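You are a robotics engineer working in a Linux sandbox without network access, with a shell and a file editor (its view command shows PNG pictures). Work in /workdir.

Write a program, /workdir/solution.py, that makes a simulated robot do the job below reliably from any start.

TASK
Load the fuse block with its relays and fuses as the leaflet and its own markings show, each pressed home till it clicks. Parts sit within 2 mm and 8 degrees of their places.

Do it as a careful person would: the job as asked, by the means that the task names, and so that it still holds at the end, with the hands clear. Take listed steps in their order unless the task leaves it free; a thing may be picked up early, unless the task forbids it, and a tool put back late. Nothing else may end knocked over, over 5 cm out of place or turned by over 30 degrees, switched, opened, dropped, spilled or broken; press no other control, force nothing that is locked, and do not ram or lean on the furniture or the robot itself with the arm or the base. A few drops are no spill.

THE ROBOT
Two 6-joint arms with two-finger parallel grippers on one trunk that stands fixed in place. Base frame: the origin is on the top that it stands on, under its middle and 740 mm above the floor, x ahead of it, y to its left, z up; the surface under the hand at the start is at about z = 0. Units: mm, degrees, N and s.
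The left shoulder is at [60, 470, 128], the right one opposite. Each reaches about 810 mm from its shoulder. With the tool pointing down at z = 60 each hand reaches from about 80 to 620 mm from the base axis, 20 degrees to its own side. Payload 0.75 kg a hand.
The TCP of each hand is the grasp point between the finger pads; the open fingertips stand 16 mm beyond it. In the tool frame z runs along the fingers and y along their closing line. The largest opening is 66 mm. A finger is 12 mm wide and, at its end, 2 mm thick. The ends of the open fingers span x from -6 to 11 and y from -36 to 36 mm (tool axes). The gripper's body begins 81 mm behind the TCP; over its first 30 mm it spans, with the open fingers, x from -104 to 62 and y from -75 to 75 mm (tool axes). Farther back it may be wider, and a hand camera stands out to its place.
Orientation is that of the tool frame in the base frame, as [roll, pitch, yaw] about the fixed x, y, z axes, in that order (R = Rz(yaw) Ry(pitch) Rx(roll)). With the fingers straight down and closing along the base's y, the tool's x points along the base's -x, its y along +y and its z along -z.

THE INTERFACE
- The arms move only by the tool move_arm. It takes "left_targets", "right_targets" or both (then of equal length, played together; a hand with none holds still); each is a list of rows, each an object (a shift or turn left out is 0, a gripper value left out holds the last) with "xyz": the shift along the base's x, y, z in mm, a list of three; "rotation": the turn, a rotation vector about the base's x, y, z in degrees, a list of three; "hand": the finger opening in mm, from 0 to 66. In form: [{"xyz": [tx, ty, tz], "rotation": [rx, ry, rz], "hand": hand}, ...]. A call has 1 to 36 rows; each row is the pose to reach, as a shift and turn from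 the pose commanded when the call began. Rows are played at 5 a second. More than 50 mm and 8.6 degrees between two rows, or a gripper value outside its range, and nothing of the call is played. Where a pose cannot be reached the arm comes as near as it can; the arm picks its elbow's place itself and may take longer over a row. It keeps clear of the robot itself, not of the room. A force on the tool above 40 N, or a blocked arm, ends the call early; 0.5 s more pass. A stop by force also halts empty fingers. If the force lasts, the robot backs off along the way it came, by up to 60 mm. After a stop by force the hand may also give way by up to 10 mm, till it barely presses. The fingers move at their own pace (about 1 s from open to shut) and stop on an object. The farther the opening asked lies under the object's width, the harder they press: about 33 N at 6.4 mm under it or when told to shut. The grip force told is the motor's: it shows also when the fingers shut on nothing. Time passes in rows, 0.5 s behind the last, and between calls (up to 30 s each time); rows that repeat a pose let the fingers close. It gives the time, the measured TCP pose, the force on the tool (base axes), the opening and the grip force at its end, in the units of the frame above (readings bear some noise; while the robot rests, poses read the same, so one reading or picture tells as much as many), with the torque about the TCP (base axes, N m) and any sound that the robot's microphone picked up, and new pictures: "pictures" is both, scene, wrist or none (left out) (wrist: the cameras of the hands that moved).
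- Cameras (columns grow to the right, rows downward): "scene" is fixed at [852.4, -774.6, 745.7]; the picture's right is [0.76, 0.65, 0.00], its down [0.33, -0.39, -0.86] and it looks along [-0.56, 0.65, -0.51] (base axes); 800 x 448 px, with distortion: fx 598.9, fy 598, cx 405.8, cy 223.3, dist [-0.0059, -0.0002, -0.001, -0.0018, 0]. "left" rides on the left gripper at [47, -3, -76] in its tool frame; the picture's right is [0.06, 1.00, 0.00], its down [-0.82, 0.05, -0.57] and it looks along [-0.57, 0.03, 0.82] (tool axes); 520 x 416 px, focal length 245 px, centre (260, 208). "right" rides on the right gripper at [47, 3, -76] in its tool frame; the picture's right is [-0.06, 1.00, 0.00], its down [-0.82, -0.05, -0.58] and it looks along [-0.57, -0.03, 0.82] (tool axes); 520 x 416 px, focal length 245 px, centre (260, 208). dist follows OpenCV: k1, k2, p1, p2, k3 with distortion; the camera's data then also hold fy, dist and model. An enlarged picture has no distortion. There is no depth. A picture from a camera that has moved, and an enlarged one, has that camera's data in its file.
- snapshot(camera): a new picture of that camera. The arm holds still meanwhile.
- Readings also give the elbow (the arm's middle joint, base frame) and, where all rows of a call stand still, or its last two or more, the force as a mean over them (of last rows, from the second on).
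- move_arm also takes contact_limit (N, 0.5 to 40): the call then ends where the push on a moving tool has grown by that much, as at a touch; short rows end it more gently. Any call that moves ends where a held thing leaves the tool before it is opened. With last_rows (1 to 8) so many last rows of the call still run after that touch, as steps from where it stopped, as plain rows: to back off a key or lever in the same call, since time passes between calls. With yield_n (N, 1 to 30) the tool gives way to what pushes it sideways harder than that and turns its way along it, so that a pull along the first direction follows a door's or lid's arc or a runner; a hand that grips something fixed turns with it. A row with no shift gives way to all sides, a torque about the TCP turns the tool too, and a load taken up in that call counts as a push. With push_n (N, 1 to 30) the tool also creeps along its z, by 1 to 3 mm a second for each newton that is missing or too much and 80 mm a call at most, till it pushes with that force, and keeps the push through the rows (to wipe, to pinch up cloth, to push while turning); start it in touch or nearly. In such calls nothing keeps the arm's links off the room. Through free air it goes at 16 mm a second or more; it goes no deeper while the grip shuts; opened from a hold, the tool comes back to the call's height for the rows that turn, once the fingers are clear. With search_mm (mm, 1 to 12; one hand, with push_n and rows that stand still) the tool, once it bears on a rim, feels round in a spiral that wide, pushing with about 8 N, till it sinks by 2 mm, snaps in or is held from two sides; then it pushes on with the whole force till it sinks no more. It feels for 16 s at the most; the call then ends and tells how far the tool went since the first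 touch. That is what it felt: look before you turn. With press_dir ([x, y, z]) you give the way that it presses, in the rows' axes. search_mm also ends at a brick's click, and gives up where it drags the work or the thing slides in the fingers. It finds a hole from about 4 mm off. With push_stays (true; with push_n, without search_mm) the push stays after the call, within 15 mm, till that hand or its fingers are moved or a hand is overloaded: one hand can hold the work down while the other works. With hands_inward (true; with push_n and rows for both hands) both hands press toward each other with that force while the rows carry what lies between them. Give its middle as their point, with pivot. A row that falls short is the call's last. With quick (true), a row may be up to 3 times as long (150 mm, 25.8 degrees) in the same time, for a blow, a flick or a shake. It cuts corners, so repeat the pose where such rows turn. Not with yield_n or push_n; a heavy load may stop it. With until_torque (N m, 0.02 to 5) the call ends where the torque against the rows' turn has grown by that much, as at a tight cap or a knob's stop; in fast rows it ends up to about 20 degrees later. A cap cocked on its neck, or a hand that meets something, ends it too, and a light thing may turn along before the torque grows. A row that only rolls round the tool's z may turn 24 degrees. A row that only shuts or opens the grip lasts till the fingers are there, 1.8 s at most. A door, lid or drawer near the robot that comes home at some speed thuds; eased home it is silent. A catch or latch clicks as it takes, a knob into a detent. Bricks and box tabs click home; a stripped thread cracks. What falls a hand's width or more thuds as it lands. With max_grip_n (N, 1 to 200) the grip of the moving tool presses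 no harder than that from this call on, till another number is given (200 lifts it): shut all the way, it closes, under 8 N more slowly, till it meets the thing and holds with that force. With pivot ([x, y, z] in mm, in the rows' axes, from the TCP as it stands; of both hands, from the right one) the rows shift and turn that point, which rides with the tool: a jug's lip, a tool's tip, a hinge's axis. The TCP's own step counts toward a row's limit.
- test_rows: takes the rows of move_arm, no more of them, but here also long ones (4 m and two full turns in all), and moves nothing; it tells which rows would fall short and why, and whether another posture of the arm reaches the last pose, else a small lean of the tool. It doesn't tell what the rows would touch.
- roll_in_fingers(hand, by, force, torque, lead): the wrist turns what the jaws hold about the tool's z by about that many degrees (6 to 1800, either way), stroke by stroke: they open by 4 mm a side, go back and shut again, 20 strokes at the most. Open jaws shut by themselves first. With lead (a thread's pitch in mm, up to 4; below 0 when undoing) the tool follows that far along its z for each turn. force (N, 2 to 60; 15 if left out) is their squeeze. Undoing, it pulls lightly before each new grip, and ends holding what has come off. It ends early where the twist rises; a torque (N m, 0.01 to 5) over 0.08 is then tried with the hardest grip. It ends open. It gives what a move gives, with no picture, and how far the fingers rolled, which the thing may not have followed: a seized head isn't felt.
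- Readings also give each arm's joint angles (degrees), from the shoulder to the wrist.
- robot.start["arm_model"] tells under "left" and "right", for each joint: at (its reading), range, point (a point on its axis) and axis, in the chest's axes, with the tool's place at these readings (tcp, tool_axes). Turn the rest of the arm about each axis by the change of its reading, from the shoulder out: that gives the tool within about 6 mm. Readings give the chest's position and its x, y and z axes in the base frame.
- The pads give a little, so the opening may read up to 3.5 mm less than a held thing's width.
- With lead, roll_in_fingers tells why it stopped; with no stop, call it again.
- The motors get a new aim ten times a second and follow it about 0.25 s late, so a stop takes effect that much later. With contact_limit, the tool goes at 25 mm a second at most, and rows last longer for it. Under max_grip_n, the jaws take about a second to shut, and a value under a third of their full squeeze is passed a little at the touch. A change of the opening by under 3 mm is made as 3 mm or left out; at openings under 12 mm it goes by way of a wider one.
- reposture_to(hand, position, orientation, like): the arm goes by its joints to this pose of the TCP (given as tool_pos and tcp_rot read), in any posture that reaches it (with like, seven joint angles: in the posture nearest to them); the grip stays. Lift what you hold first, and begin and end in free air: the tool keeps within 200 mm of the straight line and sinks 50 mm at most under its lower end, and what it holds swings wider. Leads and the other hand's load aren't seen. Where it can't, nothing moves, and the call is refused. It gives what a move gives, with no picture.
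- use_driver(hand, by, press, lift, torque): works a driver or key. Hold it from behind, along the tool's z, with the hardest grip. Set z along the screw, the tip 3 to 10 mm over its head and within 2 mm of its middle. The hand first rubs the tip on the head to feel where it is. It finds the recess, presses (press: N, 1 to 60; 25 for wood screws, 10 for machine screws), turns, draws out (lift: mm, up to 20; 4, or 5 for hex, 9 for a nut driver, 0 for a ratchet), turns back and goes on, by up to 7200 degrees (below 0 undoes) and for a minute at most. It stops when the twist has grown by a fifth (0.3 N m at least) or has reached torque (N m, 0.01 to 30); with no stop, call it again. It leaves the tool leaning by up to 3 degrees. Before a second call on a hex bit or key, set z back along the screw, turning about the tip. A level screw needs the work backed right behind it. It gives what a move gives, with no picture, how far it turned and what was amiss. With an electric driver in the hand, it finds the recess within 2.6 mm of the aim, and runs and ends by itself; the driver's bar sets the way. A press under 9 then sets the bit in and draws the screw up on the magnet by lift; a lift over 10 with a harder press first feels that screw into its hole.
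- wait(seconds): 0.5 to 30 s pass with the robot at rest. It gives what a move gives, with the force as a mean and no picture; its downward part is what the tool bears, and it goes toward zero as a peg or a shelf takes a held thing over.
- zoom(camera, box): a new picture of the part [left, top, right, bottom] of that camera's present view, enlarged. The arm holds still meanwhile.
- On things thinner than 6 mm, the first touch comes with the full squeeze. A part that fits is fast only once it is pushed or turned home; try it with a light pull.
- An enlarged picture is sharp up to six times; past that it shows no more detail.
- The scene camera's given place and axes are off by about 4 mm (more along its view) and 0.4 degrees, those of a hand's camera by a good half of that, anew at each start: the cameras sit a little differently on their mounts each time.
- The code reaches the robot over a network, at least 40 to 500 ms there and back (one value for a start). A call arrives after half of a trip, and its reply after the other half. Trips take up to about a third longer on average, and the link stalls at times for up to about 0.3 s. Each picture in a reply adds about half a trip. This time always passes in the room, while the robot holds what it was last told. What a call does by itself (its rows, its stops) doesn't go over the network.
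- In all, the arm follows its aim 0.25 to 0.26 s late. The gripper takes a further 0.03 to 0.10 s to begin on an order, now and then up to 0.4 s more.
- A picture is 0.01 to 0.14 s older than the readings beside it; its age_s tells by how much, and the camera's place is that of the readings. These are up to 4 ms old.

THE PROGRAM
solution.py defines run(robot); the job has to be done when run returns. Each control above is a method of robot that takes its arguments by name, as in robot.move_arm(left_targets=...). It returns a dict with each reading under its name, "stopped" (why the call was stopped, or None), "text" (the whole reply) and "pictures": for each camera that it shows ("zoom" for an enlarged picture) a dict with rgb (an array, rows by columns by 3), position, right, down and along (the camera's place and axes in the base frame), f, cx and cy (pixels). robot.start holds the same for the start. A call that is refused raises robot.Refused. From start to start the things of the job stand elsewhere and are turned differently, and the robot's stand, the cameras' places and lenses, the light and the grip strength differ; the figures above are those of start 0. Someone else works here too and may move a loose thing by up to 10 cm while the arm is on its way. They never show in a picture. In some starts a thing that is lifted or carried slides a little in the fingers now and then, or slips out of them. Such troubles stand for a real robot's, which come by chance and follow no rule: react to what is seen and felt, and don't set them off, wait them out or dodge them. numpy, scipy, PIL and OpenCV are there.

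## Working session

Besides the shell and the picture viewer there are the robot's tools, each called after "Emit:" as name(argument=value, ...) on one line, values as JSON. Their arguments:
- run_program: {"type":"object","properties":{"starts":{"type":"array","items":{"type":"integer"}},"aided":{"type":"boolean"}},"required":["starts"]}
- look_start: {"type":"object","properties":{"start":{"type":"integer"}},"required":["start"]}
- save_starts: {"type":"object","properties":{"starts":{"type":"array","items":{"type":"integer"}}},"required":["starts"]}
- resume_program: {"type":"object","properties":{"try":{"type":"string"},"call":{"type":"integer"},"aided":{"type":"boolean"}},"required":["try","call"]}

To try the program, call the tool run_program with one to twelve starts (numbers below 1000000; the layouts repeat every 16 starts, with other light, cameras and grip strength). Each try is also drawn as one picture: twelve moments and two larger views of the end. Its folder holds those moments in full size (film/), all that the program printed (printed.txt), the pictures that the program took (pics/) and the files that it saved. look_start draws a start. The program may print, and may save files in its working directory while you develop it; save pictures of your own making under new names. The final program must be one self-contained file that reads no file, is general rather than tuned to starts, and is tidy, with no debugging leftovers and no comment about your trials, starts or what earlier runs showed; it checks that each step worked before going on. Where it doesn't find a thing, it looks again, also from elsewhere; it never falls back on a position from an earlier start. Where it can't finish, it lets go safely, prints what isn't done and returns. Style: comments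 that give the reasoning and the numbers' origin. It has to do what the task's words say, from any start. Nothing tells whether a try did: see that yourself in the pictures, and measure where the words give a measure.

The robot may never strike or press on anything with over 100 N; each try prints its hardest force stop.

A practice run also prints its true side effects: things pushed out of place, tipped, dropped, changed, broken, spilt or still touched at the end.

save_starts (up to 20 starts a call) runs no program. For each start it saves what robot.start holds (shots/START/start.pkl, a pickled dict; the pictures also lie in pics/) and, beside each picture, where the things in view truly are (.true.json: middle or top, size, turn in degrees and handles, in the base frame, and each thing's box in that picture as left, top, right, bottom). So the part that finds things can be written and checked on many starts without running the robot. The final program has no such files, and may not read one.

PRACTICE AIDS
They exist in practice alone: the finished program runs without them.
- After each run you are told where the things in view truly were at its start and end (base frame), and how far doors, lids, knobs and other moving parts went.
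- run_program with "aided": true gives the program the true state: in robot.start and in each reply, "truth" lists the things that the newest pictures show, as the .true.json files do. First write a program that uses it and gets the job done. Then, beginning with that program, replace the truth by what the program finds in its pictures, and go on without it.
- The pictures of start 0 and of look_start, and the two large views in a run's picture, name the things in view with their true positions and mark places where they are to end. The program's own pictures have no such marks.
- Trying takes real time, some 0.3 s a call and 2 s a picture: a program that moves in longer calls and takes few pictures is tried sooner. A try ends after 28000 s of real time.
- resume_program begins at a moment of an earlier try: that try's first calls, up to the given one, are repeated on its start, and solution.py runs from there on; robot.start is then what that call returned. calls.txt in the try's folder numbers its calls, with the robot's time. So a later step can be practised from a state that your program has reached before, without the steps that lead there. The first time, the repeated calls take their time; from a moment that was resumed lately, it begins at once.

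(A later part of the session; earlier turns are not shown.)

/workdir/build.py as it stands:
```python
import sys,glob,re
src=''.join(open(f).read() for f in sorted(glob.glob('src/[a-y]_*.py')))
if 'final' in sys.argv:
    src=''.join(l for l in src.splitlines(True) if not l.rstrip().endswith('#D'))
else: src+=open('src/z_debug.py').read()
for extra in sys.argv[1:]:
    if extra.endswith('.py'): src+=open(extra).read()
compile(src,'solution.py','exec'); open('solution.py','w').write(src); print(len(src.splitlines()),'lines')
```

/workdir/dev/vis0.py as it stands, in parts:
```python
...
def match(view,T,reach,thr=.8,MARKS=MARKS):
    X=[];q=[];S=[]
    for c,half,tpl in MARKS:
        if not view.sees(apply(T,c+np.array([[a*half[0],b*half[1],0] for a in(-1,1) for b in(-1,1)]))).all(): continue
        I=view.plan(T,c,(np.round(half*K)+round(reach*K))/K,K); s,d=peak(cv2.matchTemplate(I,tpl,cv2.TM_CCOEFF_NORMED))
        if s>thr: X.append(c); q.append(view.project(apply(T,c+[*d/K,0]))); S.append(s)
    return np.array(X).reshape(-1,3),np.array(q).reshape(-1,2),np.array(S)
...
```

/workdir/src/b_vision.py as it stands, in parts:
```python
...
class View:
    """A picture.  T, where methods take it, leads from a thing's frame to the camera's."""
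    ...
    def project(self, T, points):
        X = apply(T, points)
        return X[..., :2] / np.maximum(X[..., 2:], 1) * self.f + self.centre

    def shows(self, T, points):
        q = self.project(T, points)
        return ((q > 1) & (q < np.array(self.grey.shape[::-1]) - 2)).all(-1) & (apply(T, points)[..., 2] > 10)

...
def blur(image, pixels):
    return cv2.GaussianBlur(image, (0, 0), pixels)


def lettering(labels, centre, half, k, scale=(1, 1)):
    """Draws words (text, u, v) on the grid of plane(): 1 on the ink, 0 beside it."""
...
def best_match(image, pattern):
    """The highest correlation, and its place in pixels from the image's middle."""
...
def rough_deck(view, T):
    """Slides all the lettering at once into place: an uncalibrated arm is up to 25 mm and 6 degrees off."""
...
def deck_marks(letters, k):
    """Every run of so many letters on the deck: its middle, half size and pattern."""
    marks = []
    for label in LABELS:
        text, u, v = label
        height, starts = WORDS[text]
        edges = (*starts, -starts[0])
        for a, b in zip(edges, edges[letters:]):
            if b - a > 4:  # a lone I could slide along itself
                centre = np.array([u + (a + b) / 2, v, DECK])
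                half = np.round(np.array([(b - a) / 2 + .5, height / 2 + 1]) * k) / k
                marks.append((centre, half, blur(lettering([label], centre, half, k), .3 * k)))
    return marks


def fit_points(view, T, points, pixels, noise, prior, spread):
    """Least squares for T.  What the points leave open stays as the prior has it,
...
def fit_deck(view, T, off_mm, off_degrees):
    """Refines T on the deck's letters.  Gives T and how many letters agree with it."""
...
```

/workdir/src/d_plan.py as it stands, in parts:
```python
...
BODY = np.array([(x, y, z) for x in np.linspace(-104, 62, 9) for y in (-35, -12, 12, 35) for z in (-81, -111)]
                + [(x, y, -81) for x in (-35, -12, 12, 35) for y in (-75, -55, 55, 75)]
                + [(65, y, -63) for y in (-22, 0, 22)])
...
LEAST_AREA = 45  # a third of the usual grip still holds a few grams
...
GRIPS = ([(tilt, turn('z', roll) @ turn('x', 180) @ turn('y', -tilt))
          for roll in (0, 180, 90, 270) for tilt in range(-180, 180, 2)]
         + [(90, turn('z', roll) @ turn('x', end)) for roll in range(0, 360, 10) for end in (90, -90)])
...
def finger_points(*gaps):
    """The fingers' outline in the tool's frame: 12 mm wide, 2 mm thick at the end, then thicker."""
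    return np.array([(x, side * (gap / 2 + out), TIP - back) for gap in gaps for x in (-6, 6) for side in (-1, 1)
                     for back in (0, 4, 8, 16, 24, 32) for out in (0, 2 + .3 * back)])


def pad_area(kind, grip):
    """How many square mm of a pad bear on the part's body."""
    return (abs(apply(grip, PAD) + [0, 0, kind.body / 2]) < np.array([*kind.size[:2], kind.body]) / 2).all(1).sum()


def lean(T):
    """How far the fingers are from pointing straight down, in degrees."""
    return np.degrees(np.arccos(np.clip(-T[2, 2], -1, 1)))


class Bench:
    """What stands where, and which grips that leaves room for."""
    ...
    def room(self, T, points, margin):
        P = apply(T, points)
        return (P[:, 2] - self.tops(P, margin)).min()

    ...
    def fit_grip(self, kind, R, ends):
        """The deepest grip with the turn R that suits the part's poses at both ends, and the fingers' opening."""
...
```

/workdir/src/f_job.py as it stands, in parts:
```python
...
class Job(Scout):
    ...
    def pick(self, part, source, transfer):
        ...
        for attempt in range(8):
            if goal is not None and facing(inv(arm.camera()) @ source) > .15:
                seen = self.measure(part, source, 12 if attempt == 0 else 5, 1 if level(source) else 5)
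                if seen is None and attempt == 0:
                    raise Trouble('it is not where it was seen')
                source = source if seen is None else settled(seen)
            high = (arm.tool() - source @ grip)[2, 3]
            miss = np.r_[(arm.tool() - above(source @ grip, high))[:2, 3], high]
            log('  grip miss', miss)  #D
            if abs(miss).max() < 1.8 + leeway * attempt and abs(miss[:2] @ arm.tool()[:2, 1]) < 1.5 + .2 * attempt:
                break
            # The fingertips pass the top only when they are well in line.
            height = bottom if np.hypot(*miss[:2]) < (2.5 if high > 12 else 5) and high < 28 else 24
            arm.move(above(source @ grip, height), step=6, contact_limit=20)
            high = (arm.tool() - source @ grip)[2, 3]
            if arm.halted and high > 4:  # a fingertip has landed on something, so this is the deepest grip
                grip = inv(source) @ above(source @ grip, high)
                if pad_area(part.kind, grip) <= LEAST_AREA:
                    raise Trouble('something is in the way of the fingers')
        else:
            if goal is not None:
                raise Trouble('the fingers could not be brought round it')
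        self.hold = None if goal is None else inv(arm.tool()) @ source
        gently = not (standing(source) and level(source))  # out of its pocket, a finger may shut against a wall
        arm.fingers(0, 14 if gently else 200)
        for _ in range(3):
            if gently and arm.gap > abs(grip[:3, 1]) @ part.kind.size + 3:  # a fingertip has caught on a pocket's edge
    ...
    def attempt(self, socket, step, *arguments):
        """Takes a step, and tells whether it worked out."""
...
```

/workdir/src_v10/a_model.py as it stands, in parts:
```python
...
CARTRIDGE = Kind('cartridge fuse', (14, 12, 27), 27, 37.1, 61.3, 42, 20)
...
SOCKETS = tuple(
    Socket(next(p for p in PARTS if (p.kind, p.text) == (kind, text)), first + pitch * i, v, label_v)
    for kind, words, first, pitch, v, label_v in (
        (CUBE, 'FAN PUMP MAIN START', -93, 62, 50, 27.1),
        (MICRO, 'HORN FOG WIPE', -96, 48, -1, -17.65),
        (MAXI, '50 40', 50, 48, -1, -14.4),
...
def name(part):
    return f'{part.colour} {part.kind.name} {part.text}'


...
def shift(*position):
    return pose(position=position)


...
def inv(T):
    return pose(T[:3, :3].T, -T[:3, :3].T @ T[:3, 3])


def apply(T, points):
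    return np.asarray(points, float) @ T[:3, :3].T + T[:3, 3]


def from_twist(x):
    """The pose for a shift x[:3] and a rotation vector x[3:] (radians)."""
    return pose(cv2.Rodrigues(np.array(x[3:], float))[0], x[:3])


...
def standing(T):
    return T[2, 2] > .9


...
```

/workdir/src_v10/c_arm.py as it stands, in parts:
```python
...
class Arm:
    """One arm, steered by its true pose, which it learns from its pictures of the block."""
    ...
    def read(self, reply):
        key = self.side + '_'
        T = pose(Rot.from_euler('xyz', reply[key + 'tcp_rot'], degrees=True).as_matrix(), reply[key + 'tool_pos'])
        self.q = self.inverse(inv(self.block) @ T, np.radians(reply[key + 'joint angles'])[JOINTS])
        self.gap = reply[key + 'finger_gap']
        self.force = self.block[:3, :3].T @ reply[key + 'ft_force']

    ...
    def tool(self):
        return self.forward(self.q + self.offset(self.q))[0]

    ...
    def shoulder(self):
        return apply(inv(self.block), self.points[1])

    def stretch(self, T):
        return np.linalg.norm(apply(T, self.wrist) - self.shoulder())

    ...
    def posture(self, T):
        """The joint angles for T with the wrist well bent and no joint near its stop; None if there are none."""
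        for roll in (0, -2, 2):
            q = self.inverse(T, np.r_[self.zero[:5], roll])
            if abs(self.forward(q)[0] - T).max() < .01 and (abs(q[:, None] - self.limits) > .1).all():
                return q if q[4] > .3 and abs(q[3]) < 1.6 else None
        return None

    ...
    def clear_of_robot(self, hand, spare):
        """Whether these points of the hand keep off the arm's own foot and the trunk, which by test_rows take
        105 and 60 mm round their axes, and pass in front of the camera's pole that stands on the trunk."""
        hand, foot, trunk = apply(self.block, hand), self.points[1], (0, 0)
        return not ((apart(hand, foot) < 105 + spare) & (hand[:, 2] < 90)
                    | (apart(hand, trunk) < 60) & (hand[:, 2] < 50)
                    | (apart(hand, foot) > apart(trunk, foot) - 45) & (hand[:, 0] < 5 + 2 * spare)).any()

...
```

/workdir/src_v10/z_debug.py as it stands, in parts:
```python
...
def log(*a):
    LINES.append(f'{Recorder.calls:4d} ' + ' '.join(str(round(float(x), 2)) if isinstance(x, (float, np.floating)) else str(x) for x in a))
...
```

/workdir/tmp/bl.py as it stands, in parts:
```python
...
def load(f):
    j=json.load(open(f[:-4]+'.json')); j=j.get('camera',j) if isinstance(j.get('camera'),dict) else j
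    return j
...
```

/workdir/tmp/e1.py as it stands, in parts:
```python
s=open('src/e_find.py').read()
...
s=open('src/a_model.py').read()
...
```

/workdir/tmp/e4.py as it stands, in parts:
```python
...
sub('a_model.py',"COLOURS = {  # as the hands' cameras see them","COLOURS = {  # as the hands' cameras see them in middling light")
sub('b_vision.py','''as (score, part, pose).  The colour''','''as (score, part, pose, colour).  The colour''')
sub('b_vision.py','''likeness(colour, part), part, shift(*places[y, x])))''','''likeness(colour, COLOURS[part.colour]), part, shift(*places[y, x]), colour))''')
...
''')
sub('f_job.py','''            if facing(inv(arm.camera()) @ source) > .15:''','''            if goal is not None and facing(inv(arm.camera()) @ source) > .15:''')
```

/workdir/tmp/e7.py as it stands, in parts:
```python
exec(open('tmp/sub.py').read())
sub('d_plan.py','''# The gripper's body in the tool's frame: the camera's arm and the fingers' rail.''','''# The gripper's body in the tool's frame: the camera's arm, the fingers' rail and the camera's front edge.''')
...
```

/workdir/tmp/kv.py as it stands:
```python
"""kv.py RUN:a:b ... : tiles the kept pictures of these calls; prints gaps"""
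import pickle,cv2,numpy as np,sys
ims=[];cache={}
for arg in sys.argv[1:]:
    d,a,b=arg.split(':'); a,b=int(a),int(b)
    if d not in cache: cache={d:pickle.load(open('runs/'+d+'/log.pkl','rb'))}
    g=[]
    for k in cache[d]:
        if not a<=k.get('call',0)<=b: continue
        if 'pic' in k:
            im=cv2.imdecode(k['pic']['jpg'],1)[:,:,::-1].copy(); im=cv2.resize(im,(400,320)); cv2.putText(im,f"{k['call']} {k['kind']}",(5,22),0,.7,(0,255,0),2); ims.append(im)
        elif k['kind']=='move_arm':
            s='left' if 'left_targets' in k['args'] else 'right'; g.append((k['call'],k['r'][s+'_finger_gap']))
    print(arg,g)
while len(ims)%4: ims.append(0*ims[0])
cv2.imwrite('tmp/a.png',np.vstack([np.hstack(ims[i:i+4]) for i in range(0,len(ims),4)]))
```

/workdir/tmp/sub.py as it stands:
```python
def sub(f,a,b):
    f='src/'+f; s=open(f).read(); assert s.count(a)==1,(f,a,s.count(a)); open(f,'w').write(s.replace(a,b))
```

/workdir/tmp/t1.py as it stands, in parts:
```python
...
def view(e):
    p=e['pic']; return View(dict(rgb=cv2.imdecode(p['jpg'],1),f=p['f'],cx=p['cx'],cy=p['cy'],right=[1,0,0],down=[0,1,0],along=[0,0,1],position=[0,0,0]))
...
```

```bash
cd /workdir && awk '($1>=557 && $1<=568) || ($1>=688 && $1<=740)' runs/047_start94/log.txt | cut -c1-170 | grep -v "stock" ; python tmp/kv.py 047_start94:559:568 047_start94:691:700 >/dev/null; python - <<'E'
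import pickle,numpy as np
L=pickle.load(open('/workdir/runs/047_start94/log.pkl','rb'))
b=[k for k in L if k['kind']=='block'][0]['block']
B=np.linalg.inv(b)
for p in ([95,-247,6],[132,-11,48],[164,-168,53]): print((B@np.r_[p,1])[:3].round(1))
E
```

```text
 557   spot 0.53 [185.6  -64.08  10.  ]
 559   outline 0.77 [185.6  -61.03   6.  ] [89.44 11.77 11.77]
 564   no deck 0
 565   read at [185.6  -61.03   6.  ] 0.92 [176.27 -45.99   5.21] [  16.32 -118.72 -118.74]
 567   no deck 0
 568   read at [185.6  -61.03   6.  ] 0.92 [179.01 -45.24   4.71] [  15.93 -118.58 -118.85]
 568   FOUND [ 0. -0.] [179.57 -44.48   6.  ] [  16.37 -118.89 -118.89]
 688   deck 23 [-0.26 -0.08 -0.15] [ 0.02  0.01 -0.03] 2
 689   part 0.91 [ 15.79 -48.97  60.96] [ 0.09  0.28 -0.14]
 689   result pink cartridge fuse 30 clicked True proud -0.34
 691 == green cartridge fuse 40 right lean 0.0 goal [469.55 170.45   6.     1.48   0.61   0.61]
 697   grip miss [-1.91  1.49 35.3 ]
 698   grip miss [-0.9   0.05 24.28]
 699   ! stopped in row 7 (right hand): the force on the tool changed by as much as was asked; the commanded pose now lies on the row's line, as far along as the tool got
 700   move miss [-2.11  0.31  8.54] [ 0.09  1.46  0.77 -0.05 -1.76  0.63] [1 1 1 0 0 1]
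 700 TROUBLE something is in the way of the fingers
 702 SEARCH green cartridge fuse 40 [181.   -56.8   25.04]
 717   spot 0.49 [185.29 -59.66  10.  ]
 719   outline 0.77 [185.53 -60.69   6.  ] [89.44 11.77 11.77]
 724   no deck 0
 725   read at [185.53 -60.69   6.  ] 0.92 [175.56 -45.67   4.72] [  16.15 -118.81 -118.83]
 727   no deck 0
 728   read at [185.53 -60.69   6.  ] 0.92 [178.03 -45.05   4.06] [  15.89 -118.49 -119.02]
 728   FOUND [ 0. -0.] [178.93 -43.9    6.  ] [  16.31 -118.92 -118.92]
 730 == green cartridge fuse 40 right lean 28.0 goal [409.55 170.45   6.     1.48   0.61   0.61]
 733   part 0.91 [176.65 -45.94   3.88] [  16.02 -118.92 -119.  ]
 733   grip miss [ 1.12  3.47 36.88]
 735   part 0.91 [176.45 -45.72   3.96] [  16.14 -119.15 -118.63]
 735   grip miss [-0.19 -0.18 24.53]
 736   ! stopped in row 7 (right hand): the force on the tool changed by as much as was asked; the commanded pose now lies on the row's line, as far along as the tool got
 737   move miss [-2.6   0.59  7.45] [ 0.2   1.21  0.47 -0.18 -1.11 -0.29] [1 1 1 1 0 0]
 737 TROUBLE something is in the way of the fingers
 739 SEARCH green cartridge fuse 40 [173.23 -41.51  20.35]
[184.1 -65.1   6. ]
[-54.6 -54.2  48. ]
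[98.  -5.2 53. ]
```

View /workdir/tmp/a.png

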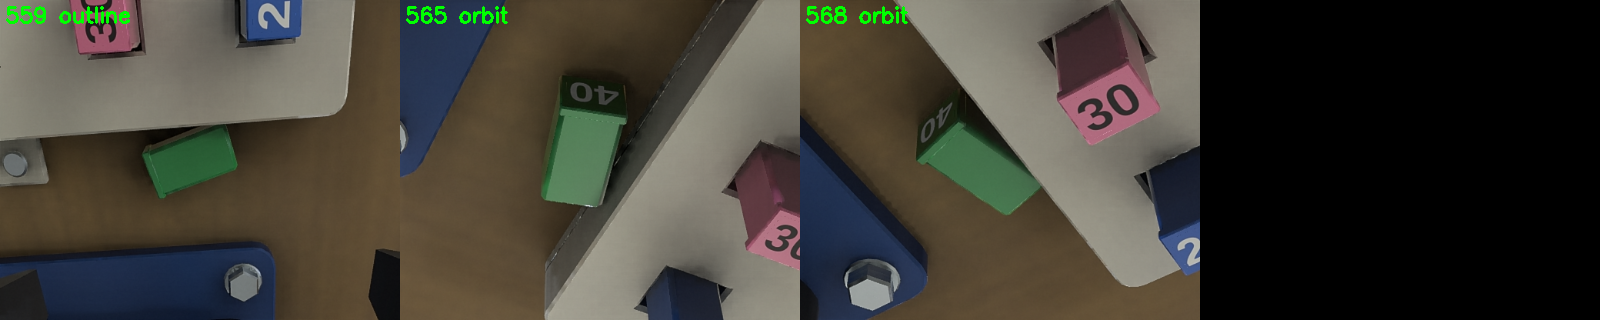

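```bash
cd /workdir && awk '$1>=764' runs/047_start94/log.txt | grep -E "== |grip miss|move miss|TROUBLE|stopped|test " | cut -c1-130 | head -70; cat tmp/x_res.py; sed -n '800,830p' runs/047_start94/calls.txt | cut -c1-120; wc -l runs/047_start94/calls.txt; ls runs/047_start94/pics | grep scene | head -20; cat tmp/sc.py
```

```text
 766   test right hand would fall short: row 2, 3, 4 (row 2: joint 6 at its end (1 is at the shoulder); short by 96.0 mm and 30.0 
 766 == green cartridge fuse 40 right lean 8.0 goal [409.55 170.45   6.     1.48   0.61   0.61]
 771   grip miss [-0.5  -0.19 35.18]
 772   grip miss [-1.71 -0.63 23.48]
 773   ! stopped in row 5 (right hand): the force on the tool changed by as much as was asked; the commanded pose now lies on the 
 774   move miss [-1.78 -1.09 17.46] [-0.16  2.75  1.56  0.28 -4.16 -0.52] [0 1 1 1 0 0]
 774 TROUBLE something is in the way of the fingers
 801 == green cartridge fuse 40 right lean 28.0 goal [409.55 170.45   6.     1.48   0.61   0.61]
 804   grip miss [ 1.79  2.23 38.21]
 806   grip miss [-0.15  1.25 24.06]
 807   ! stopped in row 7 (right hand): the force on the tool changed by as much as was asked; the commanded pose now lies on the 
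 808   move miss [-2.89  0.4   7.4 ] [ 0.13  1.26  0.43 -0.23 -0.98 -0.96] [1 1 1 1 0 0]
 808 TROUBLE something is in the way of the fingers
 921   test right hand would fall short: row 2, 3, 4 (row 2: joint 6 at its end (1 is at the shoulder); short by 99.0 mm and 32.0 
 921 == green cartridge fuse 40 right lean 24.0 goal [409.55 170.45   6.     1.48   0.61   0.61]
 926   grip miss [-0.74  0.83 36.7 ]
 927   grip miss [ 0.34 -1.17 23.41]
 928   move miss [-4.71  0.03  3.42] [-0.03  0.45  0.45 -0.59 -0.06 -0.6 ] [0 1 1 1 0 0]
 928   grip miss [-4.71  0.03  0.42]
 929   move miss [-4.74 -0.04  3.34] [ 0.05  0.43  0.42 -0.74 -0.04 -0.43] [0 1 1 0 0 0]
 929   grip miss [-4.74 -0.04  0.34]
 930   move miss [-4.89 -0.18  3.02] [-0.09  0.38  0.44 -0.63  0.05  0.14] [1 1 1 0 0 0]
 930   grip miss [-4.89 -0.18  0.02]
 931   move miss [-4.72 -0.11  2.52] [ 0.01  0.37  0.29 -0.78  0.26 -0.31] [0 1 1 0 1 1]
 931   grip miss [-4.72 -0.11 -0.48]
 932   move miss [-4.72 -0.11  2.52] [ 0.01  0.37  0.29 -0.78  0.26 -0.31] [0 1 1 0 1 0]
 932   grip miss [-4.72 -0.11 -0.48]
 933   move miss [-4.71 -0.13  2.52] [-0.03  0.35  0.33 -0.72  0.21 -0.19] [0 1 1 0 1 0]
 933   grip miss [-4.71 -0.13 -0.48]
 934   move miss [-4.71 -0.21  2.52] [ 0.    0.39  0.27 -0.81  0.28 -0.11] [0 1 1 0 1 0]
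 934 TROUBLE the fingers could not be brought round it
 963   test right hand would fall short: row 2, 3, 4 (row 2: joint 6 at its end (1 is at the shoulder); short by 96.0 mm and 30.0 
 963 == green cartridge fuse 40 right lean 10.0 goal [409.55 170.45   6.     1.48   0.61   0.61]
 968   grip miss [ 0.58  0.31 34.67]
 969   grip miss [-0.48 -0.85 23.49]
 970   move miss [-5.91  0.54  5.12] [ 0.01  0.74  0.6  -0.29 -0.   -0.18] [0 1 1 1 0 0]
 970   grip miss [-5.91  0.54  2.12]
 971   grip miss [-0.72  1.72 23.62]
 972   ! stopped in row 5 (right hand): the force on the tool changed by as much as was asked; the commanded pose now lies on the 
 973   move miss [-0.96  1.96 18.42] [ 0.22  2.84  1.71  1.04 -4.56 -0.83] [1 1 1 1 0 0]
 973 TROUBLE something is in the way of the fingers
1000   test right hand would fall short: row 2, 3, 4 (row 2: joint 6 at its end (1 is at the shoulder); short by 96.0 mm and 30.0 
1000 == green cartridge fuse 40 right lean 8.0 goal [409.55 170.45   6.     1.48   0.61   0.61]
1005   grip miss [-0.85  1.23 35.23]
1006   grip miss [-1.25  0.38 24.16]
1007   move miss [-5.63  0.94  5.28] [ 0.04  0.94  0.42 -0.17  0.24 -0.33] [1 1 1 1 0 0]
1007   grip miss [-5.63  0.94  2.28]
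1008   grip miss [ 0.75  0.13 24.26]
1009   ! stopped in row 5 (right hand): the force on the tool changed by as much as was asked; the commanded pose now lies on the 
1010   move miss [ 3.07  0.37 19.73] [ 0.31  3.73  1.02  0.54 -4.87 -0.75] [1 1 1 1 0 0]
1010 TROUBLE something is in the way of the fingers
1037   test right hand would fall short: row 2, 3, 4 (row 2: joint 6 at its end (1 is at the shoulder); short by 96.0 mm and 29.0 
1037 == green cartridge fuse 40 right lean 8.0 goal [409.55 170.45   6.     1.48   0.61   0.61]
1042   grip miss [ 0.32 -0.54 34.86]
1043   grip miss [-0.84  0.06 23.83]
1044   move miss [-5.88  0.87  4.23] [ 0.03  0.5   0.63 -0.18  0.1  -0.23] [0 1 1 1 0 0]
1044   grip miss [-5.88  0.87  1.23]
1045   grip miss [-0.47  0.47 25.16]
1046   ! stopped in row 5 (right hand): the force on the tool changed by as much as was asked; the commanded pose now lies on the 
1047   move miss [-0.07 -1.69 18.59] [-0.3   2.94  1.57  0.47 -4.76 -1.  ] [1 1 1 1 0 0]
1047 TROUBLE something is in the way of the fingers
1074   test right hand would fall short: row 2, 3, 4 (row 2: joint 6 at its end (1 is at the shoulder); short by 97.0 mm and 30.0 
1074 == green cartridge fuse 40 right lean 8.0 goal [409.55 170.45   6.     1.48   0.61   0.61]
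1079   grip miss [-0.87 -1.02 36.06]
1080   grip miss [-0.62 -0.72 24.54]
1081   ! stopped in row 5 (right hand): the force on the tool changed by as much as was asked; the commanded pose now lies on the 
1082   move miss [-1.17 -0.21 18.2 ] [ 0.12  2.96  1.46  0.24 -4.22 -0.52] [0 1 1 1 0 0]
1082 TROUBLE something is in the way of the fingers

_run2 = run
def run(robot):
    pics = {c: robot.snapshot(camera=c) for c in ('left', 'right', 'scene')}
    robot.start.update({k: v for k, v in robot.wait(seconds=.5).items() if k != 'pictures'})
    robot.start['pictures'] = {c: r['pictures'][c] for c, r in pics.items()}
    _run2(robot)
800 1165.1 s test_rows
801 1165.2 s test_rows
802 1168.5 s move_arm
803 1170.3 s move_arm
804 1170.4 s zoom
805 1172.1 s move_arm
806 1172.2 s zoom
807 1174.5 s move_arm
808 1175.3 s reposture_to
809 1175.4 s snapshot
810 1175.6 s snapshot
811 1177.2 s move_arm
812 1179.2 s move_arm
813 1183.7 s move_arm
814 1185.7 s move_arm
815 1185.8 s zoom
816 1186.1 s zoom
817 1189.2 s move_arm
818 1189.3 s snapshot
819 1191.9 s move_arm
820 1192.0 s snapshot
821 1194.4 s move_arm
822 1194.5 s snapshot
823 1196.9 s move_arm
824 1197.0 s snapshot
825 1199.6 s move_arm
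826 1199.7 s zoom
827 1202.7 s move_arm
828 1207.5 s move_arm
829 1208.7 s move_arm
830 1210.9 s move_arm
1109 runs/047_start94/calls.txt
000_scene.json
000_scene.png
008_scene.json
008_scene.png
1034_scene.json
1034_scene.png
1071_scene.json
1071_scene.png
1108_scene.json
1108_scene.png
1143_scene.json
1143_scene.png
564_scene.json
564_scene.png
754_scene.json
754_scene.png
792_scene.json
792_scene.png
830_scene.json
830_scene.png
"""sc.py RUN:n ... : the scene picture nearest to number n, and the hand picture after it"""
import cv2,glob,sys,numpy as np,os
rows=[]
for arg in sys.argv[1:]:
    d,n=arg.split(':'); P=sorted(glob.glob(f'runs/{d}/pics/*.png'),key=lambda p:int(os.path.basename(p).split('_')[0]))
    num=lambda p:int(os.path.basename(p).split('_')[0])
    s=min((p for p in P if 'scene' in p),key=lambda p:abs(num(p)-int(n))); w=next(p for p in P if num(p)>num(s))
    rows.append(np.hstack([cv2.resize(cv2.imread(s),(800,448)),cv2.resize(cv2.imread(w),(560,448))])); print(s,w)
cv2.imwrite('tmp/a.png',np.vstack(rows))
```

```bash
cd /workdir && cat > tmp/bl.py <<'E'
import pickle,sys,json,glob,numpy as np,cv2,time,os
exec(''.join(open(f'src_v10/{n}.py').read() for n in ('a_model','b_vision')))
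np.set_printoptions(precision=2,suppress=True,linewidth=200)
def load(f,extra=0):
    j=json.load(open(f[:-4]+'.json')); rgb=cv2.imread(f)[:,:,::-1].copy()
    if extra: rgb=np.clip(blur(rgb.astype('f4'),extra)+np.random.default_rng(1).normal(0,2,rgb.shape),0,255).astype('u1')
    return View(dict(j,rgb=rgb))
def fit2(view, T, off_mm, off_degrees, B=(0,1)):
    prior, spread, k = T, np.array([off_mm] * 3 + [np.radians(off_degrees)] * 3), 4
    for letters, reach, least in ((2, 7, .72), (2, 3, .72), (1, 1.5, .85), (1, 1, .85)):
        points, pixels = [], []
        for centre, half, pattern in deck_marks(letters, k):
            if view.shows(T, centre + [[-half[0], -half[1], 0], [half[0], half[1], 0]]).all():
                plan=view.plan(T, centre, half + reach, k); px=apply(T,centre)[2]/view.f*k
                score, at = max((best_match(plan, blur(pattern,b*px) if b else pattern) for b in B),key=lambda m:m[0])
                if score > least:
                    points.append(centre)
                    pixels.append(view.project(T, centre + [*at / k, 0]))
        if not points:
            return prior, 0
        T, miss = fit_points(view, T, np.array(points), np.array(pixels), reach / 10, prior, spread)
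    return T, int((miss < .25).sum())
def sharpened(view,a,s=1.5):
    v=View.__new__(View); v.__dict__.update(view.__dict__); v.grey=view.grey+a*(view.grey-blur(view.grey,s)); return v
if __name__=='__main__':
  for st,extra in ((97,0),(88,0),(98,0),(92,0),(92,1.2),(92,1.5)):
    d=f'runs/047_start{st}'; L=pickle.load(open(d+'/log.pkl','rb')); block=[k for k in L if k['kind']=='block'][0]['block']
    fs=[f for f in sorted(glob.glob(d+'/pics/0[0-3]?_*.png')) if ('left' in f or 'right' in f) and '000_' not in f][:6 if st==97 else 4]
    for f in fs:
        v=load(f,extra); g=rough_deck(v,inv(v.given)@block); ref=fit2(load(f),g,15,4)[0]
        out=[]
        for nm,fn in (('old',lambda g:fit_deck(v,g,15,4)),('two',lambda g:fit2(v,g,15,4)),('.7',lambda g:fit2(v,g,15,4,(.7,))),('sh1',lambda g:fit_deck(sharpened(v,1),g,15,4)),('sh2',lambda g:fit_deck(sharpened(v,2),g,15,4))):
            T,n=fn(g); wrong=max(fn(g@shift(*s))[1] for s in ((24,0,0),(-48,0,0),(12,14,0)))
            out.append(f"{nm} {n:2d}/{wrong:d} {np.linalg.norm(inv(T)[:3,3]-inv(ref)[:3,3]):.2f}")
        print(st,extra,os.path.basename(f)[:5],' | '.join(out))
E
time python tmp/bl.py
```

```text
97 0 016_l old  6/0 2.73 | two 32/6 0.00 | .7 33/5 0.33 | sh1 13/0 1.87 | sh2 14/0 1.90
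97 0 018_l old  9/0 0.82 | two 34/7 0.00 | .7 32/3 0.36 | sh1 14/0 0.64 | sh2 16/0 1.07
97 0 021_l old  8/2 1.46 | two 31/6 0.00 | .7 31/6 0.13 | sh1 14/2 1.24 | sh2 14/2 1.85
97 0 023_l old  7/0 3.14 | two 30/6 0.00 | .7 31/4 0.17 | sh1 14/2 1.21 | sh2 14/2 0.78
97 0 026_l old  2/0 11.52 | two 23/8 0.00 | .7 27/5 0.45 | sh1  4/0 15.24 | sh2  4/0 17.73
97 0 028_l old 14/2 0.55 | two 31/5 0.00 | .7 31/5 0.05 | sh1 18/4 0.76 | sh2 19/4 0.99
88 0 016_r old 16/2 1.02 | two 36/6 0.00 | .7 38/6 0.19 | sh1 19/1 1.28 | sh2 18/1 1.43
88 0 018_r old 19/2 0.80 | two 37/6 0.00 | .7 38/6 0.07 | sh1 23/2 0.68 | sh2 22/2 0.98
88 0 028_l old 37/6 0.01 | two 37/6 0.00 | .7 33/5 0.10 | sh1 35/5 0.06 | sh2 32/5 0.25
88 0 030_l old 41/6 0.01 | two 40/6 0.00 | .7 39/6 0.02 | sh1 40/6 0.06 | sh2 38/5 0.11
98 0 016_r old 41/6 0.05 | two 42/6 0.00 | .7 42/6 0.05 | sh1 40/6 0.12 | sh2 38/6 0.09
98 0 018_r old 41/6 0.05 | two 42/6 0.00 | .7 41/5 0.08 | sh1 40/5 0.07 | sh2 34/5 0.12
98 0 028_l old 16/3 0.93 | two 35/6 0.00 | .7 39/6 0.24 | sh1 23/4 0.31 | sh2 23/4 0.36
98 0 030_l old 20/3 0.42 | two 39/6 0.00 | .7 40/6 0.09 | sh1 25/4 0.25 | sh2 26/4 0.22
92 0 017_r old 41/6 0.00 | two 41/6 0.00 | .7 32/5 0.25 | sh1 37/6 0.08 | sh2 32/6 0.16
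92 0 019_r old 40/7 0.00 | two 40/7 0.00 | .7 33/6 0.07 | sh1 33/5 0.11 | sh2 30/5 0.24
92 0 029_l old 38/6 0.00 | two 38/6 0.00 | .7 35/5 0.10 | sh1 37/5 0.09 | sh2 35/5 0.08
92 0 031_l old 39/6 0.03 | two 39/6 0.00 | .7 38/6 0.09 | sh1 37/6 0.14 | sh2 34/6 0.14
92 1.2 017_r old  9/1 1.03 | two 28/6 1.04 | .7 28/2 1.58 | sh1 16/2 0.84 | sh2 18/2 0.71
92 1.2 019_r old  7/1 1.01 | two 29/6 0.70 | .7 26/3 0.64 | sh1 17/1 0.79 | sh2 19/1 0.89
92 1.2 029_l old  8/2 2.30 | two 26/6 0.79 | .7 28/5 0.85 | sh1 16/3 0.45 | sh2 19/4 0.27
92 1.2 031_l old 14/3 0.44 | two 35/6 0.16 | .7 29/4 0.36 | sh1 21/4 0.31 | sh2 22/4 0.29
92 1.5 017_r old  4/0 6.01 | two 18/6 1.71 | .7 16/1 2.20 | sh1  6/0 3.25 | sh2  7/1 3.46
92 1.5 019_r old  4/0 1.54 | two 23/3 0.52 | .7 12/1 1.05 | sh1  7/0 0.87 | sh2  9/1 1.44
92 1.5 029_l old  5/0 4.99 | two 18/6 1.94 | .7 16/2 2.10 | sh1  7/2 2.45 | sh2  9/2 1.88
92 1.5 031_l old  8/1 1.56 | two 25/5 0.66 | .7 18/3 1.16 | sh1 13/3 0.95 | sh2 14/3 0.43
real	1m3.073s
user	1m1.094s
sys	0m1.406s
```

```bash
cd /workdir && cat > /tmp/ed.py <<'E'
exec(open('tmp/sub.py').read())
sub('b_vision.py','''    """Every run of so many letters on the deck: its middle, half size and pattern."""
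''','''    """Every run of so many letters on the deck: its middle, its half size, and its ink with 2 mm round it."""
''')
sub('b_vision.py',"""                marks.append((centre, half, blur(lettering([label], centre, half, k), .3 * k)))
""","""                marks.append((centre, half, lettering([label], centre, half + 2, k)))
""")
sub('b_vision.py',"""        for centre, half, pattern in deck_marks(letters, k):
            if view.shows(T, centre + [[-half[0], -half[1], 0], [half[0], half[1], 0]]).all():
                score, at = best_match(view.plan(T, centre, half + reach, k), pattern)
""","""        for centre, half, ink in deck_marks(letters, k):
            if view.shows(T, centre + [[-half[0], -half[1], 0], [half[0], half[1], 0]]).all():
                plan, pixel = view.plan(T, centre, half + reach, k), apply(T, centre)[2] / view.f
                # One lens is sharp, the next blurs by more than a pixel.
                patterns = [blur(ink, np.hypot(.3, soft * pixel) * k)[2 * k:-2 * k, 2 * k:-2 * k] for soft in (0, .7, 1.2)]
                score, at = max((best_match(plan, pattern) for pattern in patterns), key=lambda match: match[0])
""")
sub('f_job.py',"""            log('  grip miss', miss)  #D
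            if abs(miss).max() < 1.8 + leeway * attempt and abs(miss[:2] @ arm.tool()[:2, 1]) < 1.5 + .2 * attempt:
""","""            closing = arm.tool()[:2, 1]
            log('  grip miss', miss)  #D
            if high < 3 and not standing(source):  # a wall may hold the hand aside, but the fingers are round it
                miss[:2] -= miss[:2] @ closing * closing
            if abs(miss).max() < 1.8 + leeway * attempt and abs(miss[:2] @ closing) < 1.5 + .2 * attempt:
""")
sub('f_job.py',"""                if pad_area(part.kind, grip) <= LEAST_AREA:
""","""                if pad_area(part.kind, grip) < LEAST_AREA / 2:
""")
E
python /tmp/ed.py && cat > tmp/bl2.py <<'E'
__name__='x'
exec(open('tmp/bl.py').read())
N={}
exec(''.join(open(f'src/{n}.py').read() for n in ('a_model','b_vision')),N)
for st,extra in ((97,0),(88,0),(92,0),(92,1.2),(92,1.6)):
    d=f'runs/047_start{st}'; L=pickle.load(open(d+'/log.pkl','rb')); block=[k for k in L if k['kind']=='block'][0]['block']
    fs=[f for f in sorted(glob.glob(d+'/pics/0[0-3]?_*.png')) if ('left' in f or 'right' in f) and '000_' not in f][:6 if st==97 else 4]
    for f in fs:
        v=load(f,extra); g=rough_deck(v,inv(v.given)@block); ref=(fit_deck if st==92 else fit2)(load(f),g,15,4)[0]
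        out=[]
        for nm,fn in (('old',lambda g:fit_deck(v,g,15,4)),('two',lambda g:fit2(v,g,15,4)),('new',lambda g:N['fit_deck'](v,g,15,4))):
            t=time.time(); T,n=fn(g); t=time.time()-t; wrong=max(fn(g@shift(*s))[1] for s in ((24,0,0),(-48,0,0),(12,14,0),(0,48,0)))
            out.append(f"{nm} {n:2d}/{wrong:d} {np.linalg.norm(inv(T)[:3,3]-inv(ref)[:3,3]):.2f} {t:.2f}s")
        print(st,extra,os.path.basename(f)[:5],' | '.join(out))
E
python tmp/bl2.py
```

```text
97 0 016_l old  6/1 2.73 0.08s | two 32/6 0.00 0.13s | new 35/7 0.30 0.24s
97 0 018_l old  9/1 0.82 0.09s | two 34/7 0.00 0.13s | new 38/7 0.27 0.17s
97 0 021_l old  8/2 1.46 0.08s | two 31/6 0.00 0.13s | new 31/7 0.44 0.17s
97 0 023_l old  7/1 3.14 0.08s | two 30/6 0.00 0.13s | new 35/7 0.09 0.19s
97 0 026_l old  2/0 11.52 0.10s | two 23/8 0.00 0.13s | new 36/7 0.88 0.19s
97 0 028_l old 14/2 0.55 0.08s | two 31/5 0.00 0.12s | new 34/6 0.35 0.17s
88 0 016_r old 16/3 1.02 0.10s | two 36/6 0.00 0.15s | new 38/7 0.42 0.19s
88 0 018_r old 19/3 0.80 0.09s | two 37/6 0.00 0.15s | new 39/6 0.11 0.19s
88 0 028_l old 37/6 0.01 0.08s | two 37/6 0.00 0.12s | new 37/5 0.08 0.16s
88 0 030_l old 41/6 0.01 0.09s | two 40/6 0.00 0.15s | new 40/6 0.15 0.21s
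92 0 017_r old 41/6 0.00 0.10s | two 41/6 0.00 0.17s | new 41/6 0.05 0.22s
92 0 019_r old 40/7 0.00 0.09s | two 40/7 0.00 0.16s | new 42/6 0.02 0.18s
92 0 029_l old 38/6 0.00 0.08s | two 38/6 0.00 0.13s | new 39/5 0.08 0.18s
92 0 031_l old 39/6 0.00 0.10s | two 39/6 0.03 0.16s | new 41/6 0.12 0.20s
92 1.2 017_r old  9/1 1.03 0.10s | two 28/6 1.04 0.15s | new 41/7 0.83 0.20s
92 1.2 019_r old  7/1 1.01 0.09s | two 29/6 0.70 0.16s | new 41/7 0.48 0.19s
92 1.2 029_l old  8/2 2.30 0.08s | two 26/6 0.79 0.13s | new 36/6 0.19 0.19s
92 1.2 031_l old 14/3 0.43 0.09s | two 35/6 0.14 0.14s | new 41/7 0.24 0.19s
92 1.6 017_r old  2/0 7.34 0.09s | two 15/5 2.27 0.13s | new 33/7 1.01 0.19s
92 1.6 019_r old  3/0 5.63 0.09s | two 18/2 1.33 0.13s | new 29/6 0.36 0.20s
92 1.6 029_l old  2/0 1.65 0.08s | two 14/5 0.90 0.12s | new 27/6 1.29 0.16s
92 1.6 031_l old  7/1 1.62 0.08s | two 24/5 0.19 0.13s | new 33/6 0.28 0.18s
```

```bash
cd /workdir && cat > tmp/x_94.py <<'E'


class Job(Job):
    def load(self, sockets):
        if not self.bench.done:
            self.bench.done = {s for s in SOCKETS if name(s.part) != 'green cartridge fuse 40'}
            self.bench.pockets = [(CARTRIDGE, shift(u, v, 37.1)) for u in (223, 277) for v in (-5, -45, -85)]
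            self.attempt(next(s for s in SOCKETS if s not in self.bench.done), self.search, np.array([181., -57, 25]))
        super().load(sockets)
E
python build.py tmp/x_94.py tmp/x_res.py
```

```text
1782 lines
```

Emit:
resume_program(try="047_start94", call=689)

```text
start 94: the program ran to its end; ended at 1283 s after 177 calls; force stops 0; side effects: none; picture: runs/048_start94/film.png
truly, at the start (base frame, mm): black cube relay middle [225.0, 202.0, 22.0], turned -96.0 degrees; grey cube relay middle [274.0, 197.0, 22.0], turned -96.0 degrees; blue cube relay middle [219.0, 149.0, 22.0], turned -96.0 degrees; brown cube relay middle [269.0, 143.0, 22.0], turned -96.0 degrees; white micro relay middle [169.0, 154.0, 22.0], turned -96.0 degrees; green micro relay middle [125.0, 212.0, 22.0], turned -96.0 degrees; black micro relay middle [175.0, 207.0, 22.0], turned -96.0 degrees; red maxi fuse middle [188.0, -297.0, 20.0], turned -96.0 degrees; orange maxi fuse middle [228.0, -301.0, 20.0], turned -96.0 degrees; yellow maxi fuse middle [183.0, -350.0, 20.0], turned -96.0 degrees; blue maxi fuse middle [222.0, -355.0, 20.0], turned -96.0 degrees; pink cartridge fuse middle [109.0, -288.0, 24.0], turned -96.0 degrees; green cartridge fuse middle [148.0, -293.0, 24.0], turned -96.0 degrees; blue cartridge fuse middle [69.0, -284.0, 24.0], turned -96.0 degrees; red cartridge fuse middle [143.0, -346.0, 24.0], turned -96.0 degrees; yellow cartridge fuse middle [63.0, -338.0, 24.0], turned -96.0 degrees
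truly, at the end (base frame, mm): black cube relay middle [235.0, 16.0, 55.0], turned -96.0 degrees; grey cube relay middle [228.0, -46.0, 55.0], turned -96.0 degrees; blue cube relay middle [222.0, -107.0, 55.0], turned -96.0 degrees; brown cube relay middle [215.0, -169.0, 56.0], turned -96.0 degrees; white micro relay middle [184.0, 24.0, 55.0], turned -96.0 degrees; green micro relay middle [179.0, -23.0, 55.0], turned -96.0 degrees; black micro relay middle [174.0, -71.0, 55.0], turned -96.0 degrees; red maxi fuse middle [169.0, -121.0, 53.0], turned -96.0 degrees; orange maxi fuse middle [164.0, -168.0, 53.0], turned -96.0 degrees; yellow maxi fuse middle [116.0, -164.0, 53.0], turned -96.0 degrees; blue maxi fuse middle [121.0, -116.0, 53.0], turned -96.0 degrees; pink cartridge fuse middle [125.0, -82.0, 48.0], turned -96.0 degrees; green cartridge fuse middle [95.0, -249.0, 6.0], turned 100.0 degrees; blue cartridge fuse middle [132.0, -11.0, 48.0], turned -97.0 degrees; red cartridge fuse middle [130.0, -34.0, 48.0], turned -96.0 degrees; yellow cartridge fuse middle [127.0, -58.0, 48.0], turned -96.0 degrees
green cartridge fuse 40: no arm can take it where it lies
green cartridge fuse 40: no arm can take it where it lies
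green cartridge fuse 40: no arm can take it where it lies
green cartridge fuse 40: no arm can take it where it lies
green cartridge fuse 40: no arm can take it where it lies
green cartridge fuse 40: no arm can take it where it lies
green cartridge fuse 40: no arm can take it where it lies
green cartridge fuse 40: no arm can take it where it lies
green cartridge fuse 40: no arm can take it where it lies
green cartridge fuse 40: no arm can take it where it lies
Not done: the green cartridge fuse 40 is not home in its socket.
```

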